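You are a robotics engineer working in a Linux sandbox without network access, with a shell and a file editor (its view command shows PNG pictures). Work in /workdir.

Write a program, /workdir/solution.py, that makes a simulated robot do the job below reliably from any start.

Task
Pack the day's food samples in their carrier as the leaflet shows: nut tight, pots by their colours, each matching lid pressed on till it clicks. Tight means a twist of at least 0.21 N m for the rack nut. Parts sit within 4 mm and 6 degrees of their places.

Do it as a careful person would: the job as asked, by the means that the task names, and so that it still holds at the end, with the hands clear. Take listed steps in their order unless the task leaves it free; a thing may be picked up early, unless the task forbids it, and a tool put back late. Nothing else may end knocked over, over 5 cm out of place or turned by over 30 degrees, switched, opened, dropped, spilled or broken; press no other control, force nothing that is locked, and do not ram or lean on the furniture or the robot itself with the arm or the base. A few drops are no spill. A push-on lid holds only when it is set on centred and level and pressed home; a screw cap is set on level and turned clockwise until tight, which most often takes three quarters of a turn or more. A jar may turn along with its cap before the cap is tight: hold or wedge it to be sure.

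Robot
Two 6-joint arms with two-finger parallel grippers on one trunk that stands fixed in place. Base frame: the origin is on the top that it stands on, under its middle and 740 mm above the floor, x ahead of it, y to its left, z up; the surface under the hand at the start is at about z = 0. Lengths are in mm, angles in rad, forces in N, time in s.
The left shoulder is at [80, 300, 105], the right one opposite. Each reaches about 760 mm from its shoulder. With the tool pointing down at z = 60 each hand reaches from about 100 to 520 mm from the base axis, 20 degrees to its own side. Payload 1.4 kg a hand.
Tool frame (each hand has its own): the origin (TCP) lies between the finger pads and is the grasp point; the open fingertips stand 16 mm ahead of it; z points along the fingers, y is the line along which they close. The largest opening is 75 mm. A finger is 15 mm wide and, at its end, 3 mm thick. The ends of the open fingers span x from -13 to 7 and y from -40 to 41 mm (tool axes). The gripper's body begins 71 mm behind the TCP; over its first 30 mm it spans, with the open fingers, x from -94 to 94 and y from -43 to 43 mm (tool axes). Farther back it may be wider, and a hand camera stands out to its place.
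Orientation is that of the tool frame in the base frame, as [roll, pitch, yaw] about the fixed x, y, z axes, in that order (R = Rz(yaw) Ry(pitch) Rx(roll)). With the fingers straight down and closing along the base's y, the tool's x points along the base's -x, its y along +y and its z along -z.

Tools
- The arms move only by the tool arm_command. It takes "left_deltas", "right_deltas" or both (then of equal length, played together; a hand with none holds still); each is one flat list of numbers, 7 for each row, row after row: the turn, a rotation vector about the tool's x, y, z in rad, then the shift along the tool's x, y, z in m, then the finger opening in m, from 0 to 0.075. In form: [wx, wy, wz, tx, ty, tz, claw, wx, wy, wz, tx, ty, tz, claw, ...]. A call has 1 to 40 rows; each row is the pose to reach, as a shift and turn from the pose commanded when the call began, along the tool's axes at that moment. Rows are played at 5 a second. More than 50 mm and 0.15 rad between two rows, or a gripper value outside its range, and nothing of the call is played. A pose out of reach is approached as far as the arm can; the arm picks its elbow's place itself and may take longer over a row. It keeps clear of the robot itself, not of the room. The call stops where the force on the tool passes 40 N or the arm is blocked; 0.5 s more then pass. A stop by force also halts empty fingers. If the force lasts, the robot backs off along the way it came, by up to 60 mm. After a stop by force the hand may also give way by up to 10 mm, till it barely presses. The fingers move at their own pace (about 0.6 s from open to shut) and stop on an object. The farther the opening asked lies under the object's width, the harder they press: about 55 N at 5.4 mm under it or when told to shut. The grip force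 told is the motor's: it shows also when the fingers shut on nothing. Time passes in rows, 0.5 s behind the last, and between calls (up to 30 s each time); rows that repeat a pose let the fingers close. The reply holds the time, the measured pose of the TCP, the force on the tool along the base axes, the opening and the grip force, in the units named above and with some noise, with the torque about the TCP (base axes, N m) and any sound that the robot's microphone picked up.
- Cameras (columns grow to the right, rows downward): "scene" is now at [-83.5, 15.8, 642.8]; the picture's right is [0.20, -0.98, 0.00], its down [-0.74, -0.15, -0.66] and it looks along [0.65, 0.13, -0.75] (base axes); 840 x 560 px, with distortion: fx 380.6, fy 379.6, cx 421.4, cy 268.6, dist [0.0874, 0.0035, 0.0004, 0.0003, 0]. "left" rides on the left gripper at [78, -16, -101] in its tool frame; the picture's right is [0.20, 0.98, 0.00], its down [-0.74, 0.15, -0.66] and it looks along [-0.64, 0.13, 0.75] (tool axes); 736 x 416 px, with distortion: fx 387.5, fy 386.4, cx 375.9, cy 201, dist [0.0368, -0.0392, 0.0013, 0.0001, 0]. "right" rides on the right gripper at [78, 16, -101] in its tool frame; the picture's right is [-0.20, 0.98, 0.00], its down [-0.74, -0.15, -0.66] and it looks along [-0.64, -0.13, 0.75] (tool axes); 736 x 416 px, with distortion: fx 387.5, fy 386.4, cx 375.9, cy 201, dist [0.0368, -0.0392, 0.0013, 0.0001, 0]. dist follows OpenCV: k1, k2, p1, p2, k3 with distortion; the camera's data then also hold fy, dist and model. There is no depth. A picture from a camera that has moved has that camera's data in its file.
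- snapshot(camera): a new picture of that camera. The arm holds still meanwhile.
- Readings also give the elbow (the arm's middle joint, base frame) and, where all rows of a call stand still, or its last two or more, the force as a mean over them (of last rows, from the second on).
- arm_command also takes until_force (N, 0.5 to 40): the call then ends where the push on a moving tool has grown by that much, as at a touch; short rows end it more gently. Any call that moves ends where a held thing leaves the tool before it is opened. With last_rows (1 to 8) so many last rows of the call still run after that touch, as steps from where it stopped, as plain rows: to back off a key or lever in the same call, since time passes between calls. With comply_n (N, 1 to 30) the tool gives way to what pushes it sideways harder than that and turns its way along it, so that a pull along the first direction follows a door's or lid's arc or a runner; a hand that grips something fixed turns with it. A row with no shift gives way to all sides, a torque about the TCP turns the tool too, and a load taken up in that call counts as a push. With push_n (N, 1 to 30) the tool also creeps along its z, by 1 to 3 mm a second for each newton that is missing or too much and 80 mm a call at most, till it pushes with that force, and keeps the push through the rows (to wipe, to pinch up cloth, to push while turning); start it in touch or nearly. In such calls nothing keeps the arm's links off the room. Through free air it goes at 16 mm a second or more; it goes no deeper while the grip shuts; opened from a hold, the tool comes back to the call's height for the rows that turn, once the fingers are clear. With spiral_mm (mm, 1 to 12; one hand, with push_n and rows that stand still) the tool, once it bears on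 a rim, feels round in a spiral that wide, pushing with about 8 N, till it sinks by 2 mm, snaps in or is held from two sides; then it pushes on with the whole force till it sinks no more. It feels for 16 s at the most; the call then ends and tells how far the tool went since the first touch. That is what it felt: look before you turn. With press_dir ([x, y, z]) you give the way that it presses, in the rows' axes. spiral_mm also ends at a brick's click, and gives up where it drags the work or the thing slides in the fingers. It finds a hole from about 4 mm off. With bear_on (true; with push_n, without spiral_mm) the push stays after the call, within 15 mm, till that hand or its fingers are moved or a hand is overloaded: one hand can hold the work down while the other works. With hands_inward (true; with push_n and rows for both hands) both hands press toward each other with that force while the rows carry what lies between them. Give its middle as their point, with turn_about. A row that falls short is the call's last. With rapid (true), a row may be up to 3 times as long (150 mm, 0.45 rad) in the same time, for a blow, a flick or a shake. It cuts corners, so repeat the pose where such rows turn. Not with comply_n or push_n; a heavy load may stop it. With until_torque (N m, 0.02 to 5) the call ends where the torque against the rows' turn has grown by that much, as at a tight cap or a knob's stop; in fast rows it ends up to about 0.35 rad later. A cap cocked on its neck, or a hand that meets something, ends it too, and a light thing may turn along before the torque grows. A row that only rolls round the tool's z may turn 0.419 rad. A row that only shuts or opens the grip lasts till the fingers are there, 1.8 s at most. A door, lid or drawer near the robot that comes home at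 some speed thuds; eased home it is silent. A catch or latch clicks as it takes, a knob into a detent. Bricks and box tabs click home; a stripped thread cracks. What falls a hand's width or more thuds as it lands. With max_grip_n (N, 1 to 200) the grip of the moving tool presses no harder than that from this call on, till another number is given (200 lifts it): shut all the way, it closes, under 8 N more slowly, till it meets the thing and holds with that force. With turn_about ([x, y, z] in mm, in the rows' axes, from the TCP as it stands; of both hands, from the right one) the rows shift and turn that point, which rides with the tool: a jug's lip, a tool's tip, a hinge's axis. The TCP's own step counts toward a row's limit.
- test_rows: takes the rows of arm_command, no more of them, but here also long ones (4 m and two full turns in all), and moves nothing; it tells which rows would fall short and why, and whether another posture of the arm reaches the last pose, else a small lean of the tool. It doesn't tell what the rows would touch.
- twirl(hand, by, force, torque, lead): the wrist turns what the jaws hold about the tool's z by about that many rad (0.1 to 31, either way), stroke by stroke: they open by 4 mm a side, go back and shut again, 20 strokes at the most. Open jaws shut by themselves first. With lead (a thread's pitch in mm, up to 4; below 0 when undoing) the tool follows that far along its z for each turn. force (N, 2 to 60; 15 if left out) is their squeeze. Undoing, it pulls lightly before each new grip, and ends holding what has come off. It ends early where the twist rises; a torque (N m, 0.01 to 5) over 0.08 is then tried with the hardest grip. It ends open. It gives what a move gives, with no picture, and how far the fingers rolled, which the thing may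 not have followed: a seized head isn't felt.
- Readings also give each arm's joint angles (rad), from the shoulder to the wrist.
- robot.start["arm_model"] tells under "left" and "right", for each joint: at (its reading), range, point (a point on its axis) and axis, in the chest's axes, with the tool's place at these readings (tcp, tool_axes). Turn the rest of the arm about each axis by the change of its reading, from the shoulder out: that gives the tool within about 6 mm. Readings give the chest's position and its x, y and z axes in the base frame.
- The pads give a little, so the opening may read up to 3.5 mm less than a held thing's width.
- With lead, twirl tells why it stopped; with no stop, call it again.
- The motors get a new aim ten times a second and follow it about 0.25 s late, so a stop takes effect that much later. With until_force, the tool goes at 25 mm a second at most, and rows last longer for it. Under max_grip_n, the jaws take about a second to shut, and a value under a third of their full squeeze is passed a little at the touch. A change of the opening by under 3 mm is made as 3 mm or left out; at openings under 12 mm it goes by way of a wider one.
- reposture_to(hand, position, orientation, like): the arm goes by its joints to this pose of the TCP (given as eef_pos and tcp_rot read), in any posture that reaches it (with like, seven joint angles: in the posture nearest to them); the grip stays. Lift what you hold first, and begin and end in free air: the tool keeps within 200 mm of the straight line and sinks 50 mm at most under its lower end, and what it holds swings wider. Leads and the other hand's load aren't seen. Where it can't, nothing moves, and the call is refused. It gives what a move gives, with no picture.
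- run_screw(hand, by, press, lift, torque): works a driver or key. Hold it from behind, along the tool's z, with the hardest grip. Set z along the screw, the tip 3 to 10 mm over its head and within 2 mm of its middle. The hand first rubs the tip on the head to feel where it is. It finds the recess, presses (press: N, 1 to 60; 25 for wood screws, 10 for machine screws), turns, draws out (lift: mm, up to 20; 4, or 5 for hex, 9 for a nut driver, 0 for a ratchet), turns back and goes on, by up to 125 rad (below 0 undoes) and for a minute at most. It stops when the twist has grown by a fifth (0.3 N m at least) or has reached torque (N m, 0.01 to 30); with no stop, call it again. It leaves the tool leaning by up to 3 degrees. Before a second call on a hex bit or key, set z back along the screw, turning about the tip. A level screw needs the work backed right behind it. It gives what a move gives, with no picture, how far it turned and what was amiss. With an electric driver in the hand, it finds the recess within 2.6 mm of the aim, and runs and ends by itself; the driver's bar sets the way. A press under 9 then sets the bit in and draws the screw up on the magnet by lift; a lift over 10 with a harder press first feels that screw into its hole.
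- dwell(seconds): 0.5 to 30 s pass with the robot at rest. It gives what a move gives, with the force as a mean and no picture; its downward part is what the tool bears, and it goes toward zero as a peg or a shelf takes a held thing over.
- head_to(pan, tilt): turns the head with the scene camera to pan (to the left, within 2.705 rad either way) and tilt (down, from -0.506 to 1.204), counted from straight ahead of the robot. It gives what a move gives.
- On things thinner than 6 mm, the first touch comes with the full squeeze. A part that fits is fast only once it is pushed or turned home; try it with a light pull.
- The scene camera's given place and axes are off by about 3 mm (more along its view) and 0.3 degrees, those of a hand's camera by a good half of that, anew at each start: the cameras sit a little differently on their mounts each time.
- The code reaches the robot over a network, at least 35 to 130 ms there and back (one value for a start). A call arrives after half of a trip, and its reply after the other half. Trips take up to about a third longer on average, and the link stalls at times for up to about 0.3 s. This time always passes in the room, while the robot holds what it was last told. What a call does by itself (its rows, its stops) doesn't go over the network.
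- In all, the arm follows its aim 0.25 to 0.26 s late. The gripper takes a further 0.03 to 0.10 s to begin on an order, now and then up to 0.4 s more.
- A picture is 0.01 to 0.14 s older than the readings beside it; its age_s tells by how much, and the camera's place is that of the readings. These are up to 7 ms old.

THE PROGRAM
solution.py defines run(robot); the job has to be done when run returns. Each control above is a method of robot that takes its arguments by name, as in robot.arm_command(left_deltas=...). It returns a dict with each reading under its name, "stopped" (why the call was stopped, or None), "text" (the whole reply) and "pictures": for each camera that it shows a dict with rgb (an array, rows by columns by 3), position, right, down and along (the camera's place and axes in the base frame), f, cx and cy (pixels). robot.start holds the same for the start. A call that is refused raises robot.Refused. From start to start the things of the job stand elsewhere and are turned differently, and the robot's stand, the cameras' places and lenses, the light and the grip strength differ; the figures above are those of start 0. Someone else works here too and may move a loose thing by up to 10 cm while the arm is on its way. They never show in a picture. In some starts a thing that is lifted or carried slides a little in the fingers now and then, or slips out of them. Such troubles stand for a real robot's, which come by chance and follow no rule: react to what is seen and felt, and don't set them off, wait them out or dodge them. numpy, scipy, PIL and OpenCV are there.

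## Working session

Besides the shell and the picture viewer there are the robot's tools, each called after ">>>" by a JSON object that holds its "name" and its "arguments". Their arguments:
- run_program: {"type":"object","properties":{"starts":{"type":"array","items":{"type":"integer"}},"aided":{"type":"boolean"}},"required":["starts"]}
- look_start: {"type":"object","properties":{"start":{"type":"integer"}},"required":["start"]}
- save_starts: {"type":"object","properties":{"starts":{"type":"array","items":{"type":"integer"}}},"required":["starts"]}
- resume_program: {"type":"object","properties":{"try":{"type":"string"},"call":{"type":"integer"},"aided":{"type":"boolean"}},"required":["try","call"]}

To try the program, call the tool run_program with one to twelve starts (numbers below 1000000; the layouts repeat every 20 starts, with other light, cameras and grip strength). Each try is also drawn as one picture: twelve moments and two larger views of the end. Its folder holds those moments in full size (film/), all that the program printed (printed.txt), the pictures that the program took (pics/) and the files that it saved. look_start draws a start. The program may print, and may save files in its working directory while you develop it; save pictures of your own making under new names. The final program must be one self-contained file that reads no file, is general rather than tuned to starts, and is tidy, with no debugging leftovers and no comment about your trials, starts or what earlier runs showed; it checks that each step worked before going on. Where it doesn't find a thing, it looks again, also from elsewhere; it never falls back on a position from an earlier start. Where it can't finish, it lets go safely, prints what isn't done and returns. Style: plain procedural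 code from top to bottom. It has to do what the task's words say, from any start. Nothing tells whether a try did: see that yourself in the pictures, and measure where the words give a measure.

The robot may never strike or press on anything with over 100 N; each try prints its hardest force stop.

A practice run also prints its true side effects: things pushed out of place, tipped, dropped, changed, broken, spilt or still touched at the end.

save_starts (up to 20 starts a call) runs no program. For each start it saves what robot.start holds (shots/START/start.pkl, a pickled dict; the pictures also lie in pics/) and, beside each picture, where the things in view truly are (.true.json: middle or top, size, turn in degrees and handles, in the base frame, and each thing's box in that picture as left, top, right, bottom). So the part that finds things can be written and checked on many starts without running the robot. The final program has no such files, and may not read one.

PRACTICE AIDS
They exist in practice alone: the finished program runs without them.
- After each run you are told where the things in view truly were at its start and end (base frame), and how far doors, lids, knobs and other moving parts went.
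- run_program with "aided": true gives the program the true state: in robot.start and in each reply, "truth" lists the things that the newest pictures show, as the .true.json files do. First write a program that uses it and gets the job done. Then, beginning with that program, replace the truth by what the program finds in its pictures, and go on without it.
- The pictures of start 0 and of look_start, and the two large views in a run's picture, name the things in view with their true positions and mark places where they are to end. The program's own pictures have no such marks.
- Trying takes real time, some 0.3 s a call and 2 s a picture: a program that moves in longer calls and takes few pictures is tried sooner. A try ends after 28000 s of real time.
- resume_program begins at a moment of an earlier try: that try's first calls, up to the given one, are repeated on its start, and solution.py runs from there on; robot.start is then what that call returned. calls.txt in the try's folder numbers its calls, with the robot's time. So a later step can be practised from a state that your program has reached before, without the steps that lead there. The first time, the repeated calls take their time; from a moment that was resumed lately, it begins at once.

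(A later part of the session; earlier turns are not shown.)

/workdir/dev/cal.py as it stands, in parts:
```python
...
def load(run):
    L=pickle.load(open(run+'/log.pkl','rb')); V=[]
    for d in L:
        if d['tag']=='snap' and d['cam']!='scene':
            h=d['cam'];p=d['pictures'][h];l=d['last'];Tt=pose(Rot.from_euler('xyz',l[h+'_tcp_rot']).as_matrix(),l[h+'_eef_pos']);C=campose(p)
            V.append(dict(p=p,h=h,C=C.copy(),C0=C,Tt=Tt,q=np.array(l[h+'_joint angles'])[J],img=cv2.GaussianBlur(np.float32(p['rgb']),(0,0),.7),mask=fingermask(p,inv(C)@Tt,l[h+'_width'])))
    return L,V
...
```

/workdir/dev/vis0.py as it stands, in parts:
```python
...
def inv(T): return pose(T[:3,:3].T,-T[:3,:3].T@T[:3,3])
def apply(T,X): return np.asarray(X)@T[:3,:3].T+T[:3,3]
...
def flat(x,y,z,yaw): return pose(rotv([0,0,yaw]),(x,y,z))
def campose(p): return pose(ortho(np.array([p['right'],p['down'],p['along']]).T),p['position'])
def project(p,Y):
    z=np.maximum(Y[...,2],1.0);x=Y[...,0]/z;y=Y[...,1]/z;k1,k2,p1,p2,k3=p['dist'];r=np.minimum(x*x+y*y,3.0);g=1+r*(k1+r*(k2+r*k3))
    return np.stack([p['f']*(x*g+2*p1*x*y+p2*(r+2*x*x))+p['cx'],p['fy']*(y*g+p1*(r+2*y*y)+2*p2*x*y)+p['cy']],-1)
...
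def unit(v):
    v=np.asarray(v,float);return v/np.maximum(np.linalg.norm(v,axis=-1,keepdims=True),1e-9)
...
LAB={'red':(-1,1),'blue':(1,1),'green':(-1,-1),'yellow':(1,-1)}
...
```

View /workdir/start0/pics/000_scene.png

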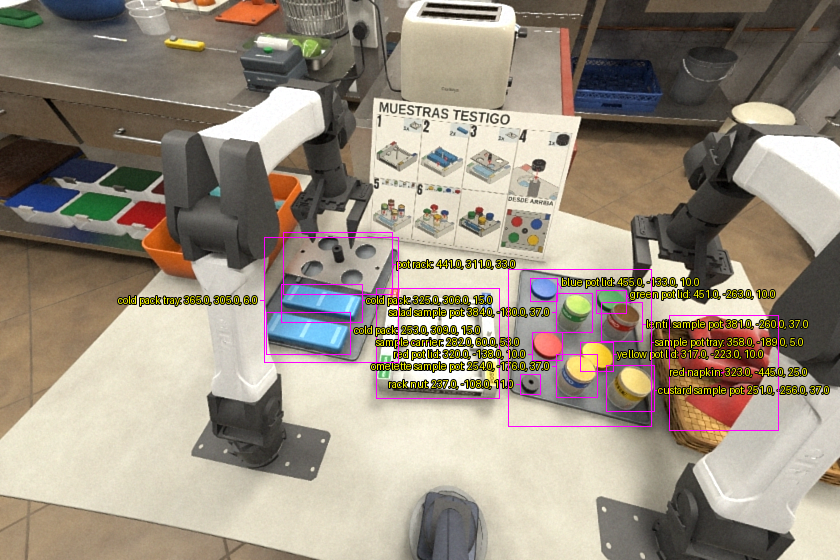

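```bash
cd /workdir && ls shots/0 shots/0/pics runs/006_start0 runs/006_start0/pics | head -80; python3 -c "
import pickle,json
s=pickle.load(open('shots/0/start.pkl','rb'))
for k,v in s.items():
    if k=='pictures':
        for c,p in v.items(): print(c,{a:(b if a!='rgb' else b.shape) for a,b in p.items()})
    else: print(k,str(v)[:1500])
"; cat shots/0/pics/*scene.true.json | head -c 3000
```

```text
runs/006_start0:
calls.txt
film
film.png
log.pkl
pics
printed.txt
solution.py

runs/006_start0/pics:
000_left.json
000_left.png
000_right.json
000_right.png
000_scene.json
000_scene.png
158_right.json
158_right.png
160_right.json
160_right.png
162_left.json
162_left.png
163_right.json
163_right.png
165_left.json
165_left.png
166_right.json
166_right.png
168_left.json
168_left.png
169_right.json
169_right.png
171_right.json
171_right.png
172_scene.json
172_scene.png
174_right.json
174_right.png
176_left.json
176_left.png
178_left.json
178_left.png
180_left.json
180_left.png
182_left.json
182_left.png
185_left.json
185_left.png
187_left.json
187_left.png
189_right.json
189_right.png
191_right.json
191_right.png
193_right.json
193_right.png
195_right.json
195_right.png
197_right.json
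197_right.png
199_right.json
199_right.png
201_right.json
201_right.png
203_right.json
203_right.png
206_right.json
206_right.png
208_right.json
208_right.png

shots/0:
pics
start.pkl

shots/0/pics:
000_left.json
000_left.png
000_left.true.json
000_right.json
stopped None
text clock: 0.0
left_eef_pos: [397.5, 294.0, 127.9]
left_tcp_rot: [-3.128, -0.005, -3.135]
left_force: [-1.3, -1.1, -0.1]
left_ft_torque: [-0.01, -0.01, 0.03]
left_width: 75.1
left_finger_force: 0.1
left_joint angles: [0.009, 0.438, 0.0, 1.279, 1.431, 1.557, 0.016]
left_elbow: [192.0, 298.9, 343.9]
right_eef_pos: [399.4, -294.0, 126.1]
right_tcp_rot: [3.13, -0.021, 3.138]
right_force: [1.8, -0.4, 1.0]
right_ft_torque: [-0.01, 0.01, 0.04]
right_width: 75.1
right_finger_force: 0.1
right_joint angles: [0.009, 0.461, 0.0, 1.255, 1.447, 1.559, 0.014]
right_elbow: [196.9, -298.9, 341.0]
chest position: [-0.1, 0.2, 105.0]
chest axes: [[1.0, 0.0, 0.0], [0.0, 1.0, 0.0], [0.0, 0.0, 1.0]]
head pan, tilt: [0.202, 0.852]
clock 0.0
left_eef_pos [397.5, 294.0, 127.9]
left_tcp_rot [-3.128, -0.005, -3.135]
left_force [-1.3, -1.1, -0.1]
left_ft_torque [-0.01, -0.01, 0.03]
left_width 75.1
left_finger_force 0.1
left_joint angles [0.009, 0.438, 0.0, 1.279, 1.431, 1.557, 0.016]
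left_elbow [192.0, 298.9, 343.9]
right_eef_pos [399.4, -294.0, 126.1]
right_tcp_rot [3.13, -0.021, 3.138]
right_force [1.8, -0.4, 1.0]
right_ft_torque [-0.01, 0.01, 0.04]
right_width 75.1
right_finger_force 0.1
right_joint angles [0.009, 0.461, 0.0, 1.255, 1.447, 1.559, 0.014]
right_elbow [196.9, -298.9, 341.0]
chest position [-0.1, 0.2, 105.0]
chest axes [[1.0, 0.0, 0.0], [0.0, 1.0, 0.0], [0.0, 0.0, 1.0]]
head pan, tilt [0.202, 0.852]
scene {'position': array([-83.5,  15.8, 642.8]), 'right': array([ 0.2012, -0.9796,  0.    ]), 'down': array([-0.7368, -0.1513, -0.6589]), 'along': array([ 0.6455,  0.1326, -0.7522]), 'f': 380.6, 'cx': 421.4, 'cy': 268.6, 'fy': 379.6, 'dist': array([0.0874, 0.0035, 0.0004, 0.0003, 0.    ]), 'model': 'radial', 'age_s': 0.017, 'rgb': (560, 840, 3)}
right {'position': array([ 324.2, -279.2,  229.4]), 'right': array([0.2073, 0.9783, 0.0078]), 'down': array([ 0.7516, -0.1644,  0.6387]), 'along': array([ 0.6262, -0.1266, -0.7693]), 'f': 387.5, 'cx': 375.9, 'cy': 201.0, 'fy': 386.4, 'dist': array([ 0.0368, -0.0392,  0.0013,  0.0001,  0.    ]), 'model': 'radial', 'age_s': 0.026, 'rgb': (416, 736, 3)}
left {'position': array([319.8, 279.2, 229.6]), 'right': array([-0.21  ,  0.9777, -0.011 ]), 'down': array([0.7412, 0.1665, 0.6503]), 'along': array([ 0.6376,  0.1284, -0.7597]), 'f': 387.5, 'cx': 375.9, 'cy': 201.0, 'fy': 386.4, 'dist': array([ 0.0368, -0.0392,  0.0013,  0.0001,  0.    ]), 'model': 'radial', 'age_s': 0.035, 'rgb': (416, 736, 3)}
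arm_model {'left': {'at': [0.00873, 0.43755, 0.0, 1.27845, 1.43134, 1.55736, 0.01641], 'range': [[-2.58309, 3.01942], [-1.53589, 2.05949], [0.0, 0.0], [0.03491, 3.05433], [-1.53589, 1.53589], [0.03491, 3.10669], [-2.05949, 2.05949]], 'point': [[60.0, 300.0, -40.9], [80.0, 299.8, 0.0], [80.0, 299.8, 0.0], [191.8, 298.8, 239.2], [442.9, 296.6, 263.1], [482.0, 296.3, 188.9], [442.3, 296.2, 153.8]], 'axis': [[0.0, 0.0, -1.0], [0.0088, 1.0, 0.0], [0.0, 0.0, 0.0], [0.0088, 1.0, 0.0], [0.0088, 1.0, 0.0], [0.9999, -0.0088, -0.0057], [0.0058, 0.0134, 0.9999]], 'slides': [False, False, False, False, False, False, False], 'tcp': [397.5, 294.1, 23.1], 'tool_axes': [[-1.0, -0.0075, 0.0059], [-0.0076, 0.9999, -0.0133], [-0.0058, -0.0134, -0.9999]]}, 'right': {'at': [0.00942, 0.46112, 0.0, 1.25437, 1.4474, 1.55875, 0.01379], 'range': [[-2.58309, 3.01942], [-1.53589, 2.05949], [0.0, 0.0], [0.03491, 3.05433], [-1.53589, 1.53589], [0.03491, 3.10669], [-2.05949, 2.05949]], 'point': [[60.0, -300.0, -40.9], [80.0, -299.8, 0.0], [80.0, -299.8, 0.0], [197.5, -298.7, 236.5], [448.6, -296.3, 260.5], [486.5, -295.9, 185.7], [446.2, -295.9, 151.2]], 'axis': [[0.0, 0.0, 1.0], [-0.0095, 1.0, 0.0], [0.0, 0.0, 0.0], [-0.0095, 1.0, 0.0], [-0.0095, 1.0, 0.0], [-0.9997, -0.0095, 0.0213], [-0.0214, 0.0118, -0.9997]], 'slides': [False, False, False, False, False, False, False], 'tcp': [399.4, -294.2, 21.2], 'tool_axes': [[-0.9998, 0.0043, 0.0214], [0.0045, 0.9999, 0.0117], [-0.0214, 0.0118, -0.9997]]}}
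{"time_s": 0.0, "things": [{"name": "sample carrier", "centre": [282.0, 60.0, 53.0], "size": [200.0, 190.0, 105.0], "yaw": -82.0, "tilt": 0, "foot_top_z": [0.0, 105.0], "box": [376, 288, 499, 398]}, {"name": "cold pack", "centre": [253.0, 309.0, 15.0], "size": [152.0, 50.0, 22.0], "yaw": -92.0, "tilt": 0, "foot_top_z": [4.0, 26.0], "box": [266, 312, 350, 354]}, {"name": "cold pack", "centre": [325.0, 306.0, 15.0], "size": [152.0, 50.0, 22.0], "yaw": -92.0, "tilt": 0, "foot_top_z": [4.0, 26.0], "box": [281, 284, 362, 322]}, {"name": "pot rack", "centre": [441.0, 311.0, 33.0], "size": [200.0, 135.0, 41.0], "yaw": 85.0, "tilt": 0, "foot_top_z": [12.0, 53.0], "box": [283, 232, 392, 294]}, {"name": "lentil sample pot", "centre": [381.0, -260.0, 37.0], "size": [45.0, 45.0, 66.0], "yaw": -92.0, "tilt": 0, "foot_top_z": [4.0, 70.0], "box": [601, 302, 642, 341]}, {"name": "omelette sample pot", "centre": [254.0, -176.0, 37.0], "size": [45.0, 45.0, 66.0], "yaw": -92.0, "tilt": 0, "foot_top_z": [4.0, 70.0], "box": [556, 354, 597, 397]}, {"name": "salad sample pot", "centre": [384.0, -180.0, 37.0], "size": [45.0, 45.0, 66.0], "yaw": -92.0, "tilt": 0, "foot_top_z": [4.0, 70.0], "box": [556, 293, 592, 332]}, {"name": "custard sample pot", "centre": [251.0, -256.0, 37.0], "size": [45.0, 45.0, 66.0], "yaw": -92.0, "tilt": 0, "foot_top_z": [4.0, 70.0], "box": [606, 365, 654, 411]}, {"name": "rack nut", "centre": [237.0, -108.0, 11.0], "size": [28.0, 27.0, 14.0], "yaw": -100.0, "tilt": 0, "foot_top_z": [4.0, 18.0], "box": [520, 374, 540, 394]}, {"name": "red pot lid", "centre": [320.0, -138.0, 10.0], "size": [51.0, 51.0, 12.0], "yaw": -92.0, "tilt": 0, "foot_top_z": [4.0, 16.0], "box": [532, 332, 562, 360]}, {"name": "blue pot lid", "centre": [455.0, -133.0, 10.0], "size": [51.0, 51.0, 12.0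], "yaw": -92.0, "tilt": 0, "foot_top_z": [4.0, 16.0], "box": [530, 278, 557, 301]}, {"name": "green pot lid", "centre": [451.0, -263.0, 10.0], "size": [51.0, 51.0, 12.0], "yaw": -92.0, "tilt": 0, "foot_top_z": [4.0, 16.0], "box": [596, 290, 626, 313]}, {"name": "yellow pot lid", "centre": [317.0, -223.0, 10.0], "size": [51.0, 51.0, 12.0], "yaw": -92.0, "tilt": 0, "foot_top_z": [4.0, 16.0], "box": [580, 342, 613, 371]}, {"name": "cold pack tray", "centre": [365.0, 305.0, 6.0], "size": [220.0, 290.0, 12.0], "yaw": -92.0, "tilt": 0, "foot_top_z": [0.0, 12.0], "box": [264, 237, 398, 362]}, {"name": "sample pot tray", "centre": [358.0, -189.0, 5.0], "size": [220.0, 290.0, 10.0], "yaw": -92.0, "tilt": 0, "foot_top_z": [0.0, 10.0], "box": [508, 269, 651, 426]}, {"name": "red napkin", "centre": [323.0, -445.0, 25.0], "corners": [[419.0, -407.0, 53.0], [270.0, -353.0, 6.0], [226.0, -447.0, 6.0], [350.0, -537.0, 49.0]], "top_z": 58.0, "own_corners": [[270.0, -353.0, 6.0], [270.0, -498.0, 7.0], [350.0, -537.0, 49.0], [384.0, -357.0, 6.0]], "lies_open": 0.35, "box": [669, 315, 778, 430]}]}
```

```bash
cd /workdir && python3 - <<'E'
from PIL import Image
W=Image.new('RGB',(5*400,4*267))
for k in range(20):
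    im=Image.open(f'shots/{k}/pics/000_scene.png').convert('RGB').resize((400,267),Image.LANCZOS); W.paste(im,((k%5)*400,(k//5)*267))
W.save('v/all.png')
import pickle,numpy as np
np.set_printoptions(precision=2,suppress=True,linewidth=200)
for k in range(0,20,3):
    s=pickle.load(open(f'shots/{k}/start.pkl','rb'))
    for h in('left','right'):
        m=s['arm_model'][h];P=np.array(m['point'])[[0,1,3,4,5,6]];A=np.array(m['axis'])[[0,1,3,4,5,6]];R=np.array(m['tool_axes']).T
        W_=P[5]+A[5]*((P[4]-P[5])@A[5])
        print(k,h,P[0],np.hypot(*(P[1]-P[0])[:2]),P[1][2],np.linalg.norm(P[2]-P[1]),np.linalg.norm(P[3]-P[2]),np.linalg.norm(W_-P[3]),R.T@(m['tcp']-W_),R.T@(P[3]-W_),s['chest position'],s['head pan, tilt'],s['pictures']['scene']['position'])
E
```

```text
0 left [ 60.  300.  -40.9] 20.00099997500125 0.0 264.03954249316524 252.24444493387753 73.97653430325788 [ 44.04  -0.02 166.3 ] [  0.04  -1.06 -73.97] [-0.1, 0.2, 105.0] [0.202, 0.852] [-83.5  15.8 642.8]
0 right [  60.  -300.   -40.9] 20.00099997500125 0.0 264.08277111542134 252.25576306598035 73.97679544959155 [ 44.02  -0.03 166.33] [ -0.06   0.89 -73.97] [-0.1, 0.2, 105.0] [0.202, 0.852] [-83.5  15.8 642.8]
3 left [ 60.  300.  -40.9] 20.00099997500125 0.0 264.0445795694356 252.2006344163313 73.94244579607907 [ 43.95   0.03 166.3 ] [ -0.    -0.75 -73.94] [-0.2, -0.2, 105.0] [0.054, 1.021] [-91.8   3.7 630.2]
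3 right [  60.  -300.   -40.9] 20.00099997500125 0.0 264.0083332018139 252.23043036081114 74.05111166957258 [ 44.03   0.01 166.27] [  0.08   0.76 -74.05] [-0.2, -0.2, 105.0] [0.054, 1.021] [-91.8   3.7 630.2]
6 left [ 60.  300.  -40.9] 20.00099997500125 0.0 264.0168555225215 252.20765254052066 74.05666026384549 [ 44.01  -0.01 166.22] [  0.02  -0.94 -74.05] [-0.1, -0.1, 104.9] [-0.005, 0.949] [-87.3  -0.4 635.4]
6 right [  60.  -300.   -40.9] 20.00099997500125 0.0 264.0078976091435 252.26125346552925 74.08338254089053 [ 44.01  -0.01 166.22] [ -0.03   1.   -74.08] [-0.1, -0.1, 104.9] [-0.005, 0.949] [-87.3  -0.4 635.4]
9 left [ 60.  300.  -40.9] 20.00099997500125 0.0 264.0859329839437 252.2466451709517 73.95974128822272 [ 44.02   0.03 166.32] [  0.    -1.03 -73.95] [-0.3, 0.1, 105.0] [0.012, 1.0] [-90.4   0.9 631.7]
9 right [  60.  -300.   -40.9] 20.00099997500125 0.0 264.05510788469894 252.21066591244707 74.00194153696334 [ 44.09   0.03 166.26] [  0.05   1.03 -74.  ] [-0.3, 0.1, 105.0] [0.012, 1.0] [-90.4   0.9 631.7]
12 left [ 60.  300.  -40.9] 20.002249873451735 0.0 264.0103975225218 252.2349301742326 73.9815388105646 [ 43.97   0.06 166.26] [  0.06  -0.75 -73.97] [-0.0, -0.0, 105.0] [0.047, 0.815] [-80.1   3.7 645.6]
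12 right [  60.  -300.   -40.9] 20.00099997500125 0.0 264.09716015133523 252.16157518543542 73.98404251917552 [ 44.04  -0.02 166.36] [  0.04   0.83 -73.98] [-0.0, -0.0, 105.0] [0.047, 0.815] [-80.1   3.7 645.6]
15 left [ 60.  300.  -40.9] 20.00099997500125 0.0 264.02950592689444 252.2254150556601 74.0040075163686 [ 44.02   0.   166.34] [  0.06  -0.99 -74.  ] [0.0, -0.0, 105.0] [-0.072, 0.834] [-81.2  -5.6 644.1]
15 right [  60.  -300.   -40.9] 20.00099997500125 0.0 264.0547481110688 252.25950923602466 73.99687600341115 [ 44.02  -0.02 166.29] [  0.06   1.06 -73.99] [0.0, -0.0, 105.0] [-0.072, 0.834] [-81.2  -5.6 644.1]
18 left [ 60.  300.  -40.9] 20.00099997500125 0.0 264.01641994391184 252.22234238861552 73.97544086637953 [ 43.98   0.04 166.28] [  0.06  -0.87 -73.97] [0.0, 0.0, 104.9] [0.126, 0.904] [-85.2   9.5 638.8]
18 right [  60.  -300.   -40.9] 20.00099997500125 0.0 264.01236713457195 252.26125346552925 73.9766036510648 [ 43.97  -0.06 166.33] [ -0.     0.68 -73.97] [0.0, 0.0, 104.9] [0.126, 0.904] [-85.2   9.5 638.8]
```

View /workdir/v/all.png

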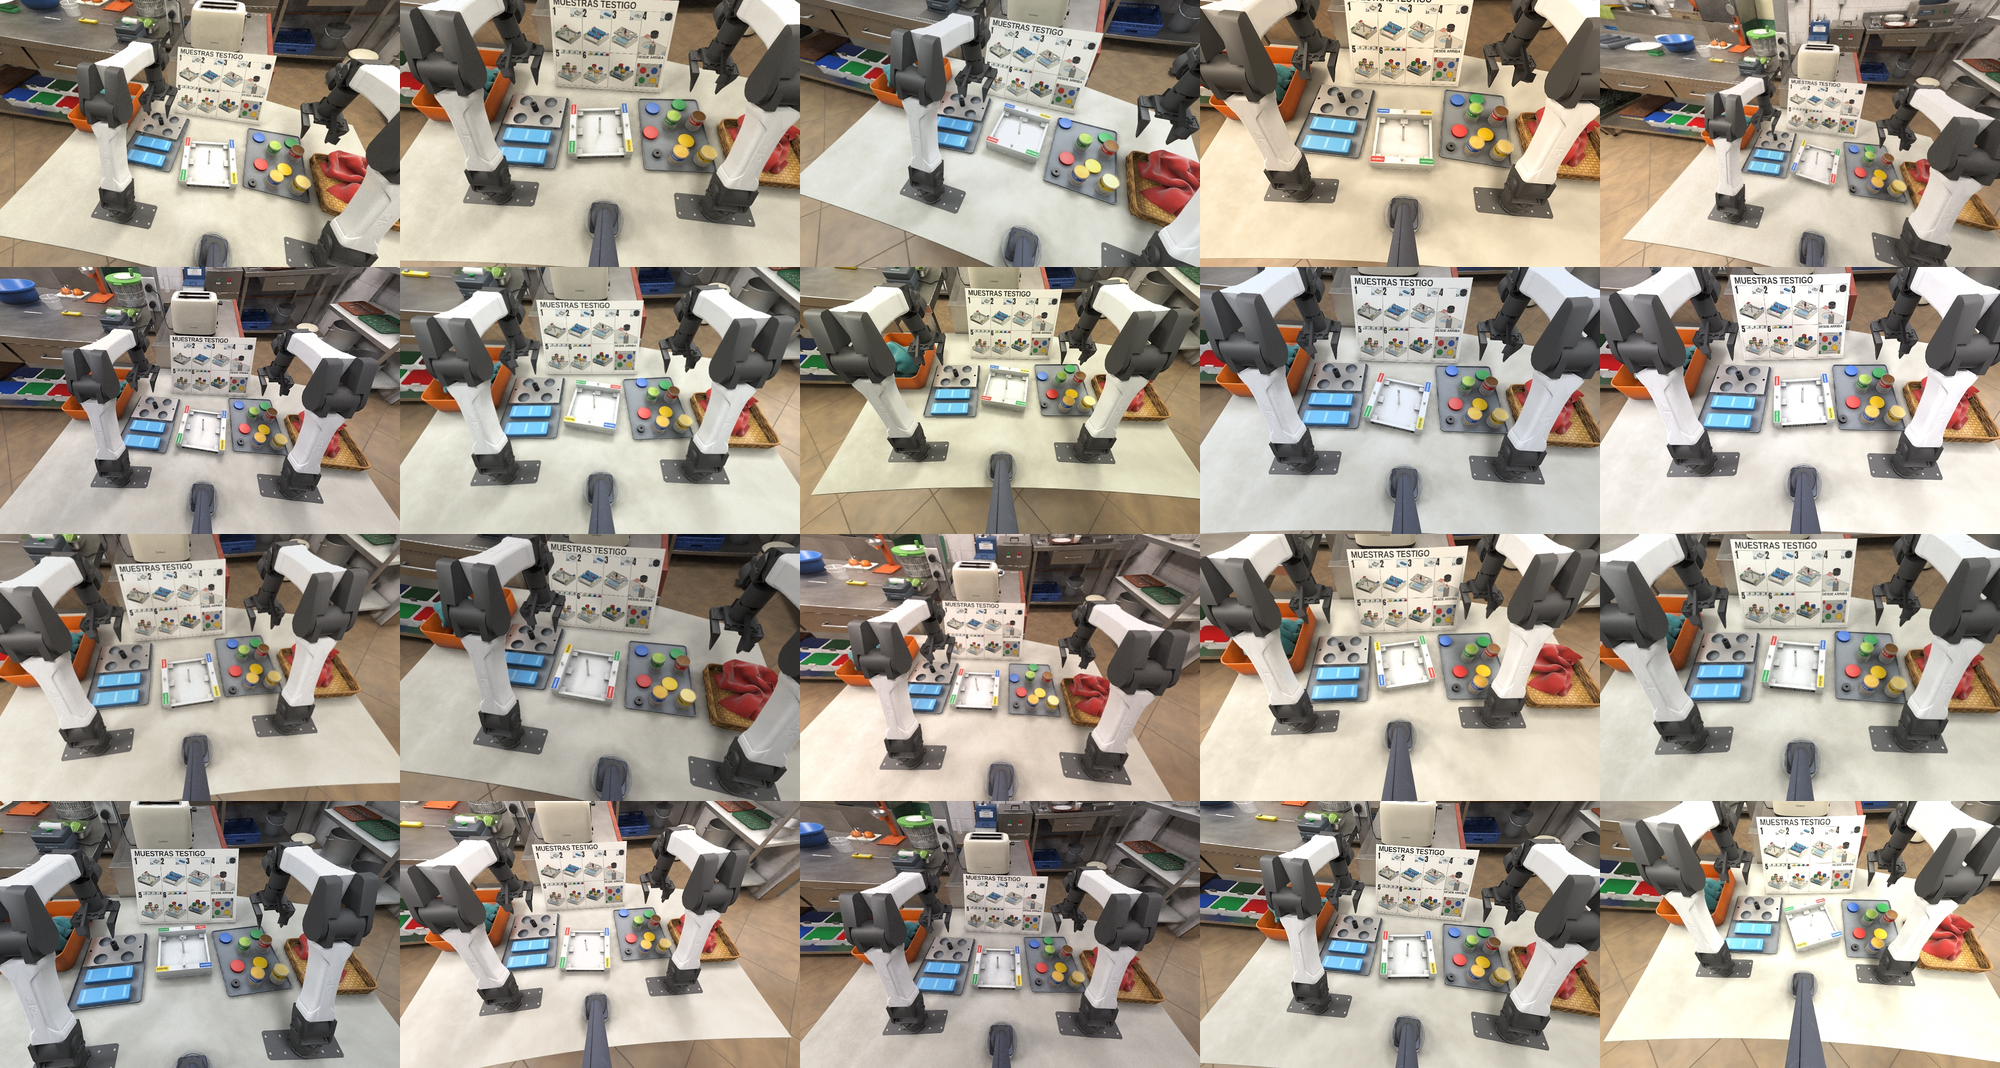

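```bash
cd /workdir && cat > dev/c1.py <<'E'
import sys; sys.path.insert(0,'dev')
from vis0 import *
import pickle,json,collections
np.set_printoptions(precision=2,suppress=True,linewidth=200)
D=collections.defaultdict(list);Z=collections.defaultdict(set)
for k in range(20):
    s=pickle.load(open(f'shots/{k}/start.pkl','rb'));p=s['pictures']['scene'];C=inv(campose(p));im=cv2.blur(p['rgb'].astype(float),(3,3))
    for t in json.load(open(f'shots/{k}/pics/000_scene.true.json'))['things']:
        if 'yaw' not in t: continue
        n=t['name'];T=flat(*t['centre'][:2],t['foot_top_z'][0],np.radians(t['yaw']));Z[n].add((t['foot_top_z'][0],t['tilt']))
        eye=apply(inv(T),p['position']);d=unit(eye*[1,1,0])
        P={}
        if 'lid' in n: P[n]=(0,0,12)
        if n=='cold pack': P[n]=(30,0,22)
        if 'sample pot'==n[-10:]: P[n+' band']=d*22.8+[0,0,46];P[n+' food']=(0,0,62)
        if 'carrier' in n:
            for c,(a,b) in LAB.items(): P['label '+c]=(a*89,b*73,50)
            P['white']=(30,40,10)
        if 'nut' in n: P[n]=(9,0,14)
        for m,X in P.items():
            u=project(p,apply(C@T,X));r,g,b=im[int(u[1]+.5),int(u[0]+.5)];c=complex(r-(g+b)/2,.866*(g-b))/((r+g+b)/3)
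            D[m].append((np.degrees(np.angle(c)),abs(c),(r+g+b)/3))
for m,v in D.items():
    v=np.array(v);print(m.ljust(28),'hue',np.percentile(v[:,0],[0,10,50,90,100]).round(),'sat',np.percentile(v[:,1],[0,10,50,90,100]),'val',np.percentile(v[:,2],[0,50,100]).round())
print(dict(Z))
E
python3 dev/c1.py; python3 dev/k1.py | tail -28
```

```text
label red                    hue [ 1.  2.  4. 10. 12.] sat [0.26 0.29 0.64 0.8  1.09] val [134. 158. 217.]
label blue                   hue [-160. -145. -141. -137. -135.] sat [0.24 0.31 0.45 0.58 0.72] val [141. 162. 220.]
label green                  hue [ 82. 124. 133. 137. 140.] sat [0.08 0.31 0.45 0.56 0.67] val [120. 152. 209.]
label yellow                 hue [46. 49. 52. 58. 59.] sat [0.34 0.49 0.7  0.89 0.95] val [107. 174. 225.]
white                        hue [-150. -146.   36.  109.  150.] sat [0.   0.   0.02 0.06 0.08] val [216. 248. 255.]
cold pack                    hue [-174. -164. -159. -154. -154.] sat [0.47 0.48 0.59 0.68 0.7 ] val [138. 191. 215.]
lentil sample pot band       hue [ 4.  4.  6. 10. 11.] sat [0.36 0.65 0.82 1.02 1.59] val [ 60.  84. 122.]
lentil sample pot food       hue [26. 27. 29. 30. 31.] sat [0.51 0.62 0.7  0.79 0.86] val [ 71.  87. 145.]
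omelette sample pot band     hue [-139. -138. -134.   -2.   26.] sat [0.06 0.13 0.3  0.46 0.72] val [ 61.  98. 133.]
omelette sample pot food     hue [40. 40. 43. 48. 51.] sat [0.53 0.6  0.72 0.8  0.89] val [138. 181. 203.]
salad sample pot band        hue [ 96. 110. 118. 125. 131.] sat [0.22 0.34 0.45 0.67 0.81] val [ 39.  79. 109.]
salad sample pot food        hue [70. 73. 75. 80. 86.] sat [0.46 0.52 0.56 0.65 0.67] val [131. 165. 196.]
custard sample pot band      hue [43. 44. 45. 47. 57.] sat [0.01 0.42 0.83 1.26 1.33] val [ 52.  99. 254.]
custard sample pot food      hue [42. 43. 46. 53. 65.] sat [0.04 0.33 0.51 0.56 0.67] val [156. 182. 249.]
rack nut                     hue [-158. -144.   -3.   40.   88.] sat [0.01 0.02 0.05 0.09 0.14] val [ 58. 107. 138.]
red pot lid                  hue [-0.  0.  3.  4.  5.] sat [0.52 0.64 0.86 1.17 1.27] val [124. 153. 183.]
blue pot lid                 hue [-141. -140. -138. -136. -133.] sat [0.42 0.48 0.6  0.68 0.75] val [134. 168. 192.]
green pot lid                hue [122. 125. 131. 135. 138.] sat [0.47 0.51 0.6  0.69 0.77] val [103. 123. 161.]
yellow pot lid               hue [45. 46. 48. 51. 60.] sat [0.43 0.75 1.1  1.26 1.28] val [120. 153. 212.]
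{'sample carrier': {(0.0, 0)}, 'cold pack': {(4.0, 0)}, 'pot rack': {(12.0, 0)}, 'lentil sample pot': {(4.0, 0)}, 'omelette sample pot': {(4.0, 0)}, 'salad sample pot': {(4.0, 0)}, 'custard sample pot': {(4.0, 0)}, 'rack nut': {(4.0, 0)}, 'red pot lid': {(4.0, 0)}, 'blue pot lid': {(4.0, 0)}, 'green pot lid': {(4.0, 0)}, 'yellow pot lid': {(4.0, 0)}, 'cold pack tray': {(0.0, 0)}, 'sample pot tray': {(0.0, 0)}, 'cane basket': {(0.0, 0)}, 'laundry basket': {(0.0, 0)}}
left (0, 0, 0) rms mm [0.82 0.63 0.92] deg [0.42 0.33 0.21]
   off [ 0.46  0.02  0.82 -1.13  0.86 -0.28] flex [ 0.  0. -0. -0. -0. -0.] back [ 0. -0.  0.  0. -0.  0.] 
   mount [ 1.46 -1.92 -2.79] [0.09 0.08 0.02] base [0. 0. 0.] [0. 0. 0.]
left (1, 0, 0) rms mm [0.56 0.59 1.  ] deg [0.35 0.21 0.2 ]
   off [ 0.46 -0.6  -1.65 -1.06  0.74 -0.28] flex [  0.     1.37   8.74 -10.65 252.64   0.  ] back [-0.  0. -0. -0. -0.  0.] 
   mount [ 1.12 -1.9  -3.03] [0.06 0.09 0.02] base [0. 0. 0.] [0. 0. 0.]
left (1, 1, 0) rms mm [0.39 0.64 0.91] deg [0.35 0.2  0.07]
   off [ 0.48 -0.65 -1.97 -0.98  0.83 -0.27] flex [ -0.     1.39   9.21   0.38 156.33  -0.  ] back [-2.12 -1.46 -0.19 -1.7  -1.97 -1.55] 
   mount [ 1.03 -1.74 -2.12] [0.03 0.16 0.02] base [0. 0. 0.] [0. 0. 0.]
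left (1, 1, 1) rms mm [0.33 0.33 0.36] deg [0.07 0.06 0.07]
   off [-0.21  0.33  1.75 -0.84  0.49 -0.57] flex [  0.     0.85  -3.34  15.09 -37.82  -0.  ] back [-2.45 -0.71  0.01 -1.1  -2.62 -1.62] 
   mount [ 0.63 -1.55 -0.01] [-0.18 -0.08  0.02] base [ 0.8  -0.45  0.15] [-0.03 -1.06 -0.38]
[0.   7.4  5.19 0.19 0.01 0.  ]
right (0, 0, 0) rms mm [2.78 4.37 3.06] deg [0.45 0.37 0.2 ]
   off [ 2.98 -2.69  1.82 -4.16  0.55  4.5 ] flex [ 0.  0.  0. -0.  0.  0.] back [-0. -0.  0.  0. -0.  0.] 
   mount [ 6.17 -2.49  1.27] [-0.58 -0.46  0.05] base [0. 0. 0.] [0. 0. 0.]
right (1, 0, 0) rms mm [2.17 4.27 2.03] deg [0.24 0.44 0.19]
   off [ 2.66 -5.79  0.54 -3.91  0.14  4.18] flex [  0.     4.9    6.67 -18.18  -4.92  -0.  ] back [ 0. -0. -0. -0. -0.  0.] 
   mount [ 3.54 -0.74  3.65] [-0.03 -0.2   0.03] base [0. 0. 0.] [0. 0. 0.]
right (1, 1, 0) rms mm [2.06 4.04 2.01] deg [0.27 0.43 0.18]
   off [ 2.69 -5.76 -1.52 -3.22  0.31  4.32] flex [ -0.     4.87  11.48 -23.77  57.49  -0.  ] back [ 0.68  1.48  1.77 -1.15 -4.64 -3.16] 
   mount [ 3.67 -0.78  6.24] [-0.13 -0.2   0.04] base [0. 0. 0.] [0. 0. 0.]
right (1, 1, 1) rms mm [0.39 0.3  0.28] deg [0.07 0.09 0.07]
   off [ 3.12 -0.01  0.57 -5.58 -0.37  1.82] flex [ 0.    0.57 -1.35 13.81 -1.14  0.  ] back [-2.87 -0.41 -0.9  -1.57 -1.41 -1.52] 
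   mount [ 0.23  1.77 -2.2 ] [-0.13 -0.12 -0.01] base [-6.74 -1.55  0.39] [ 0.03 -0.73 -2.89]
[0.   9.05 5.22 0.26 0.01 0.  ]
```

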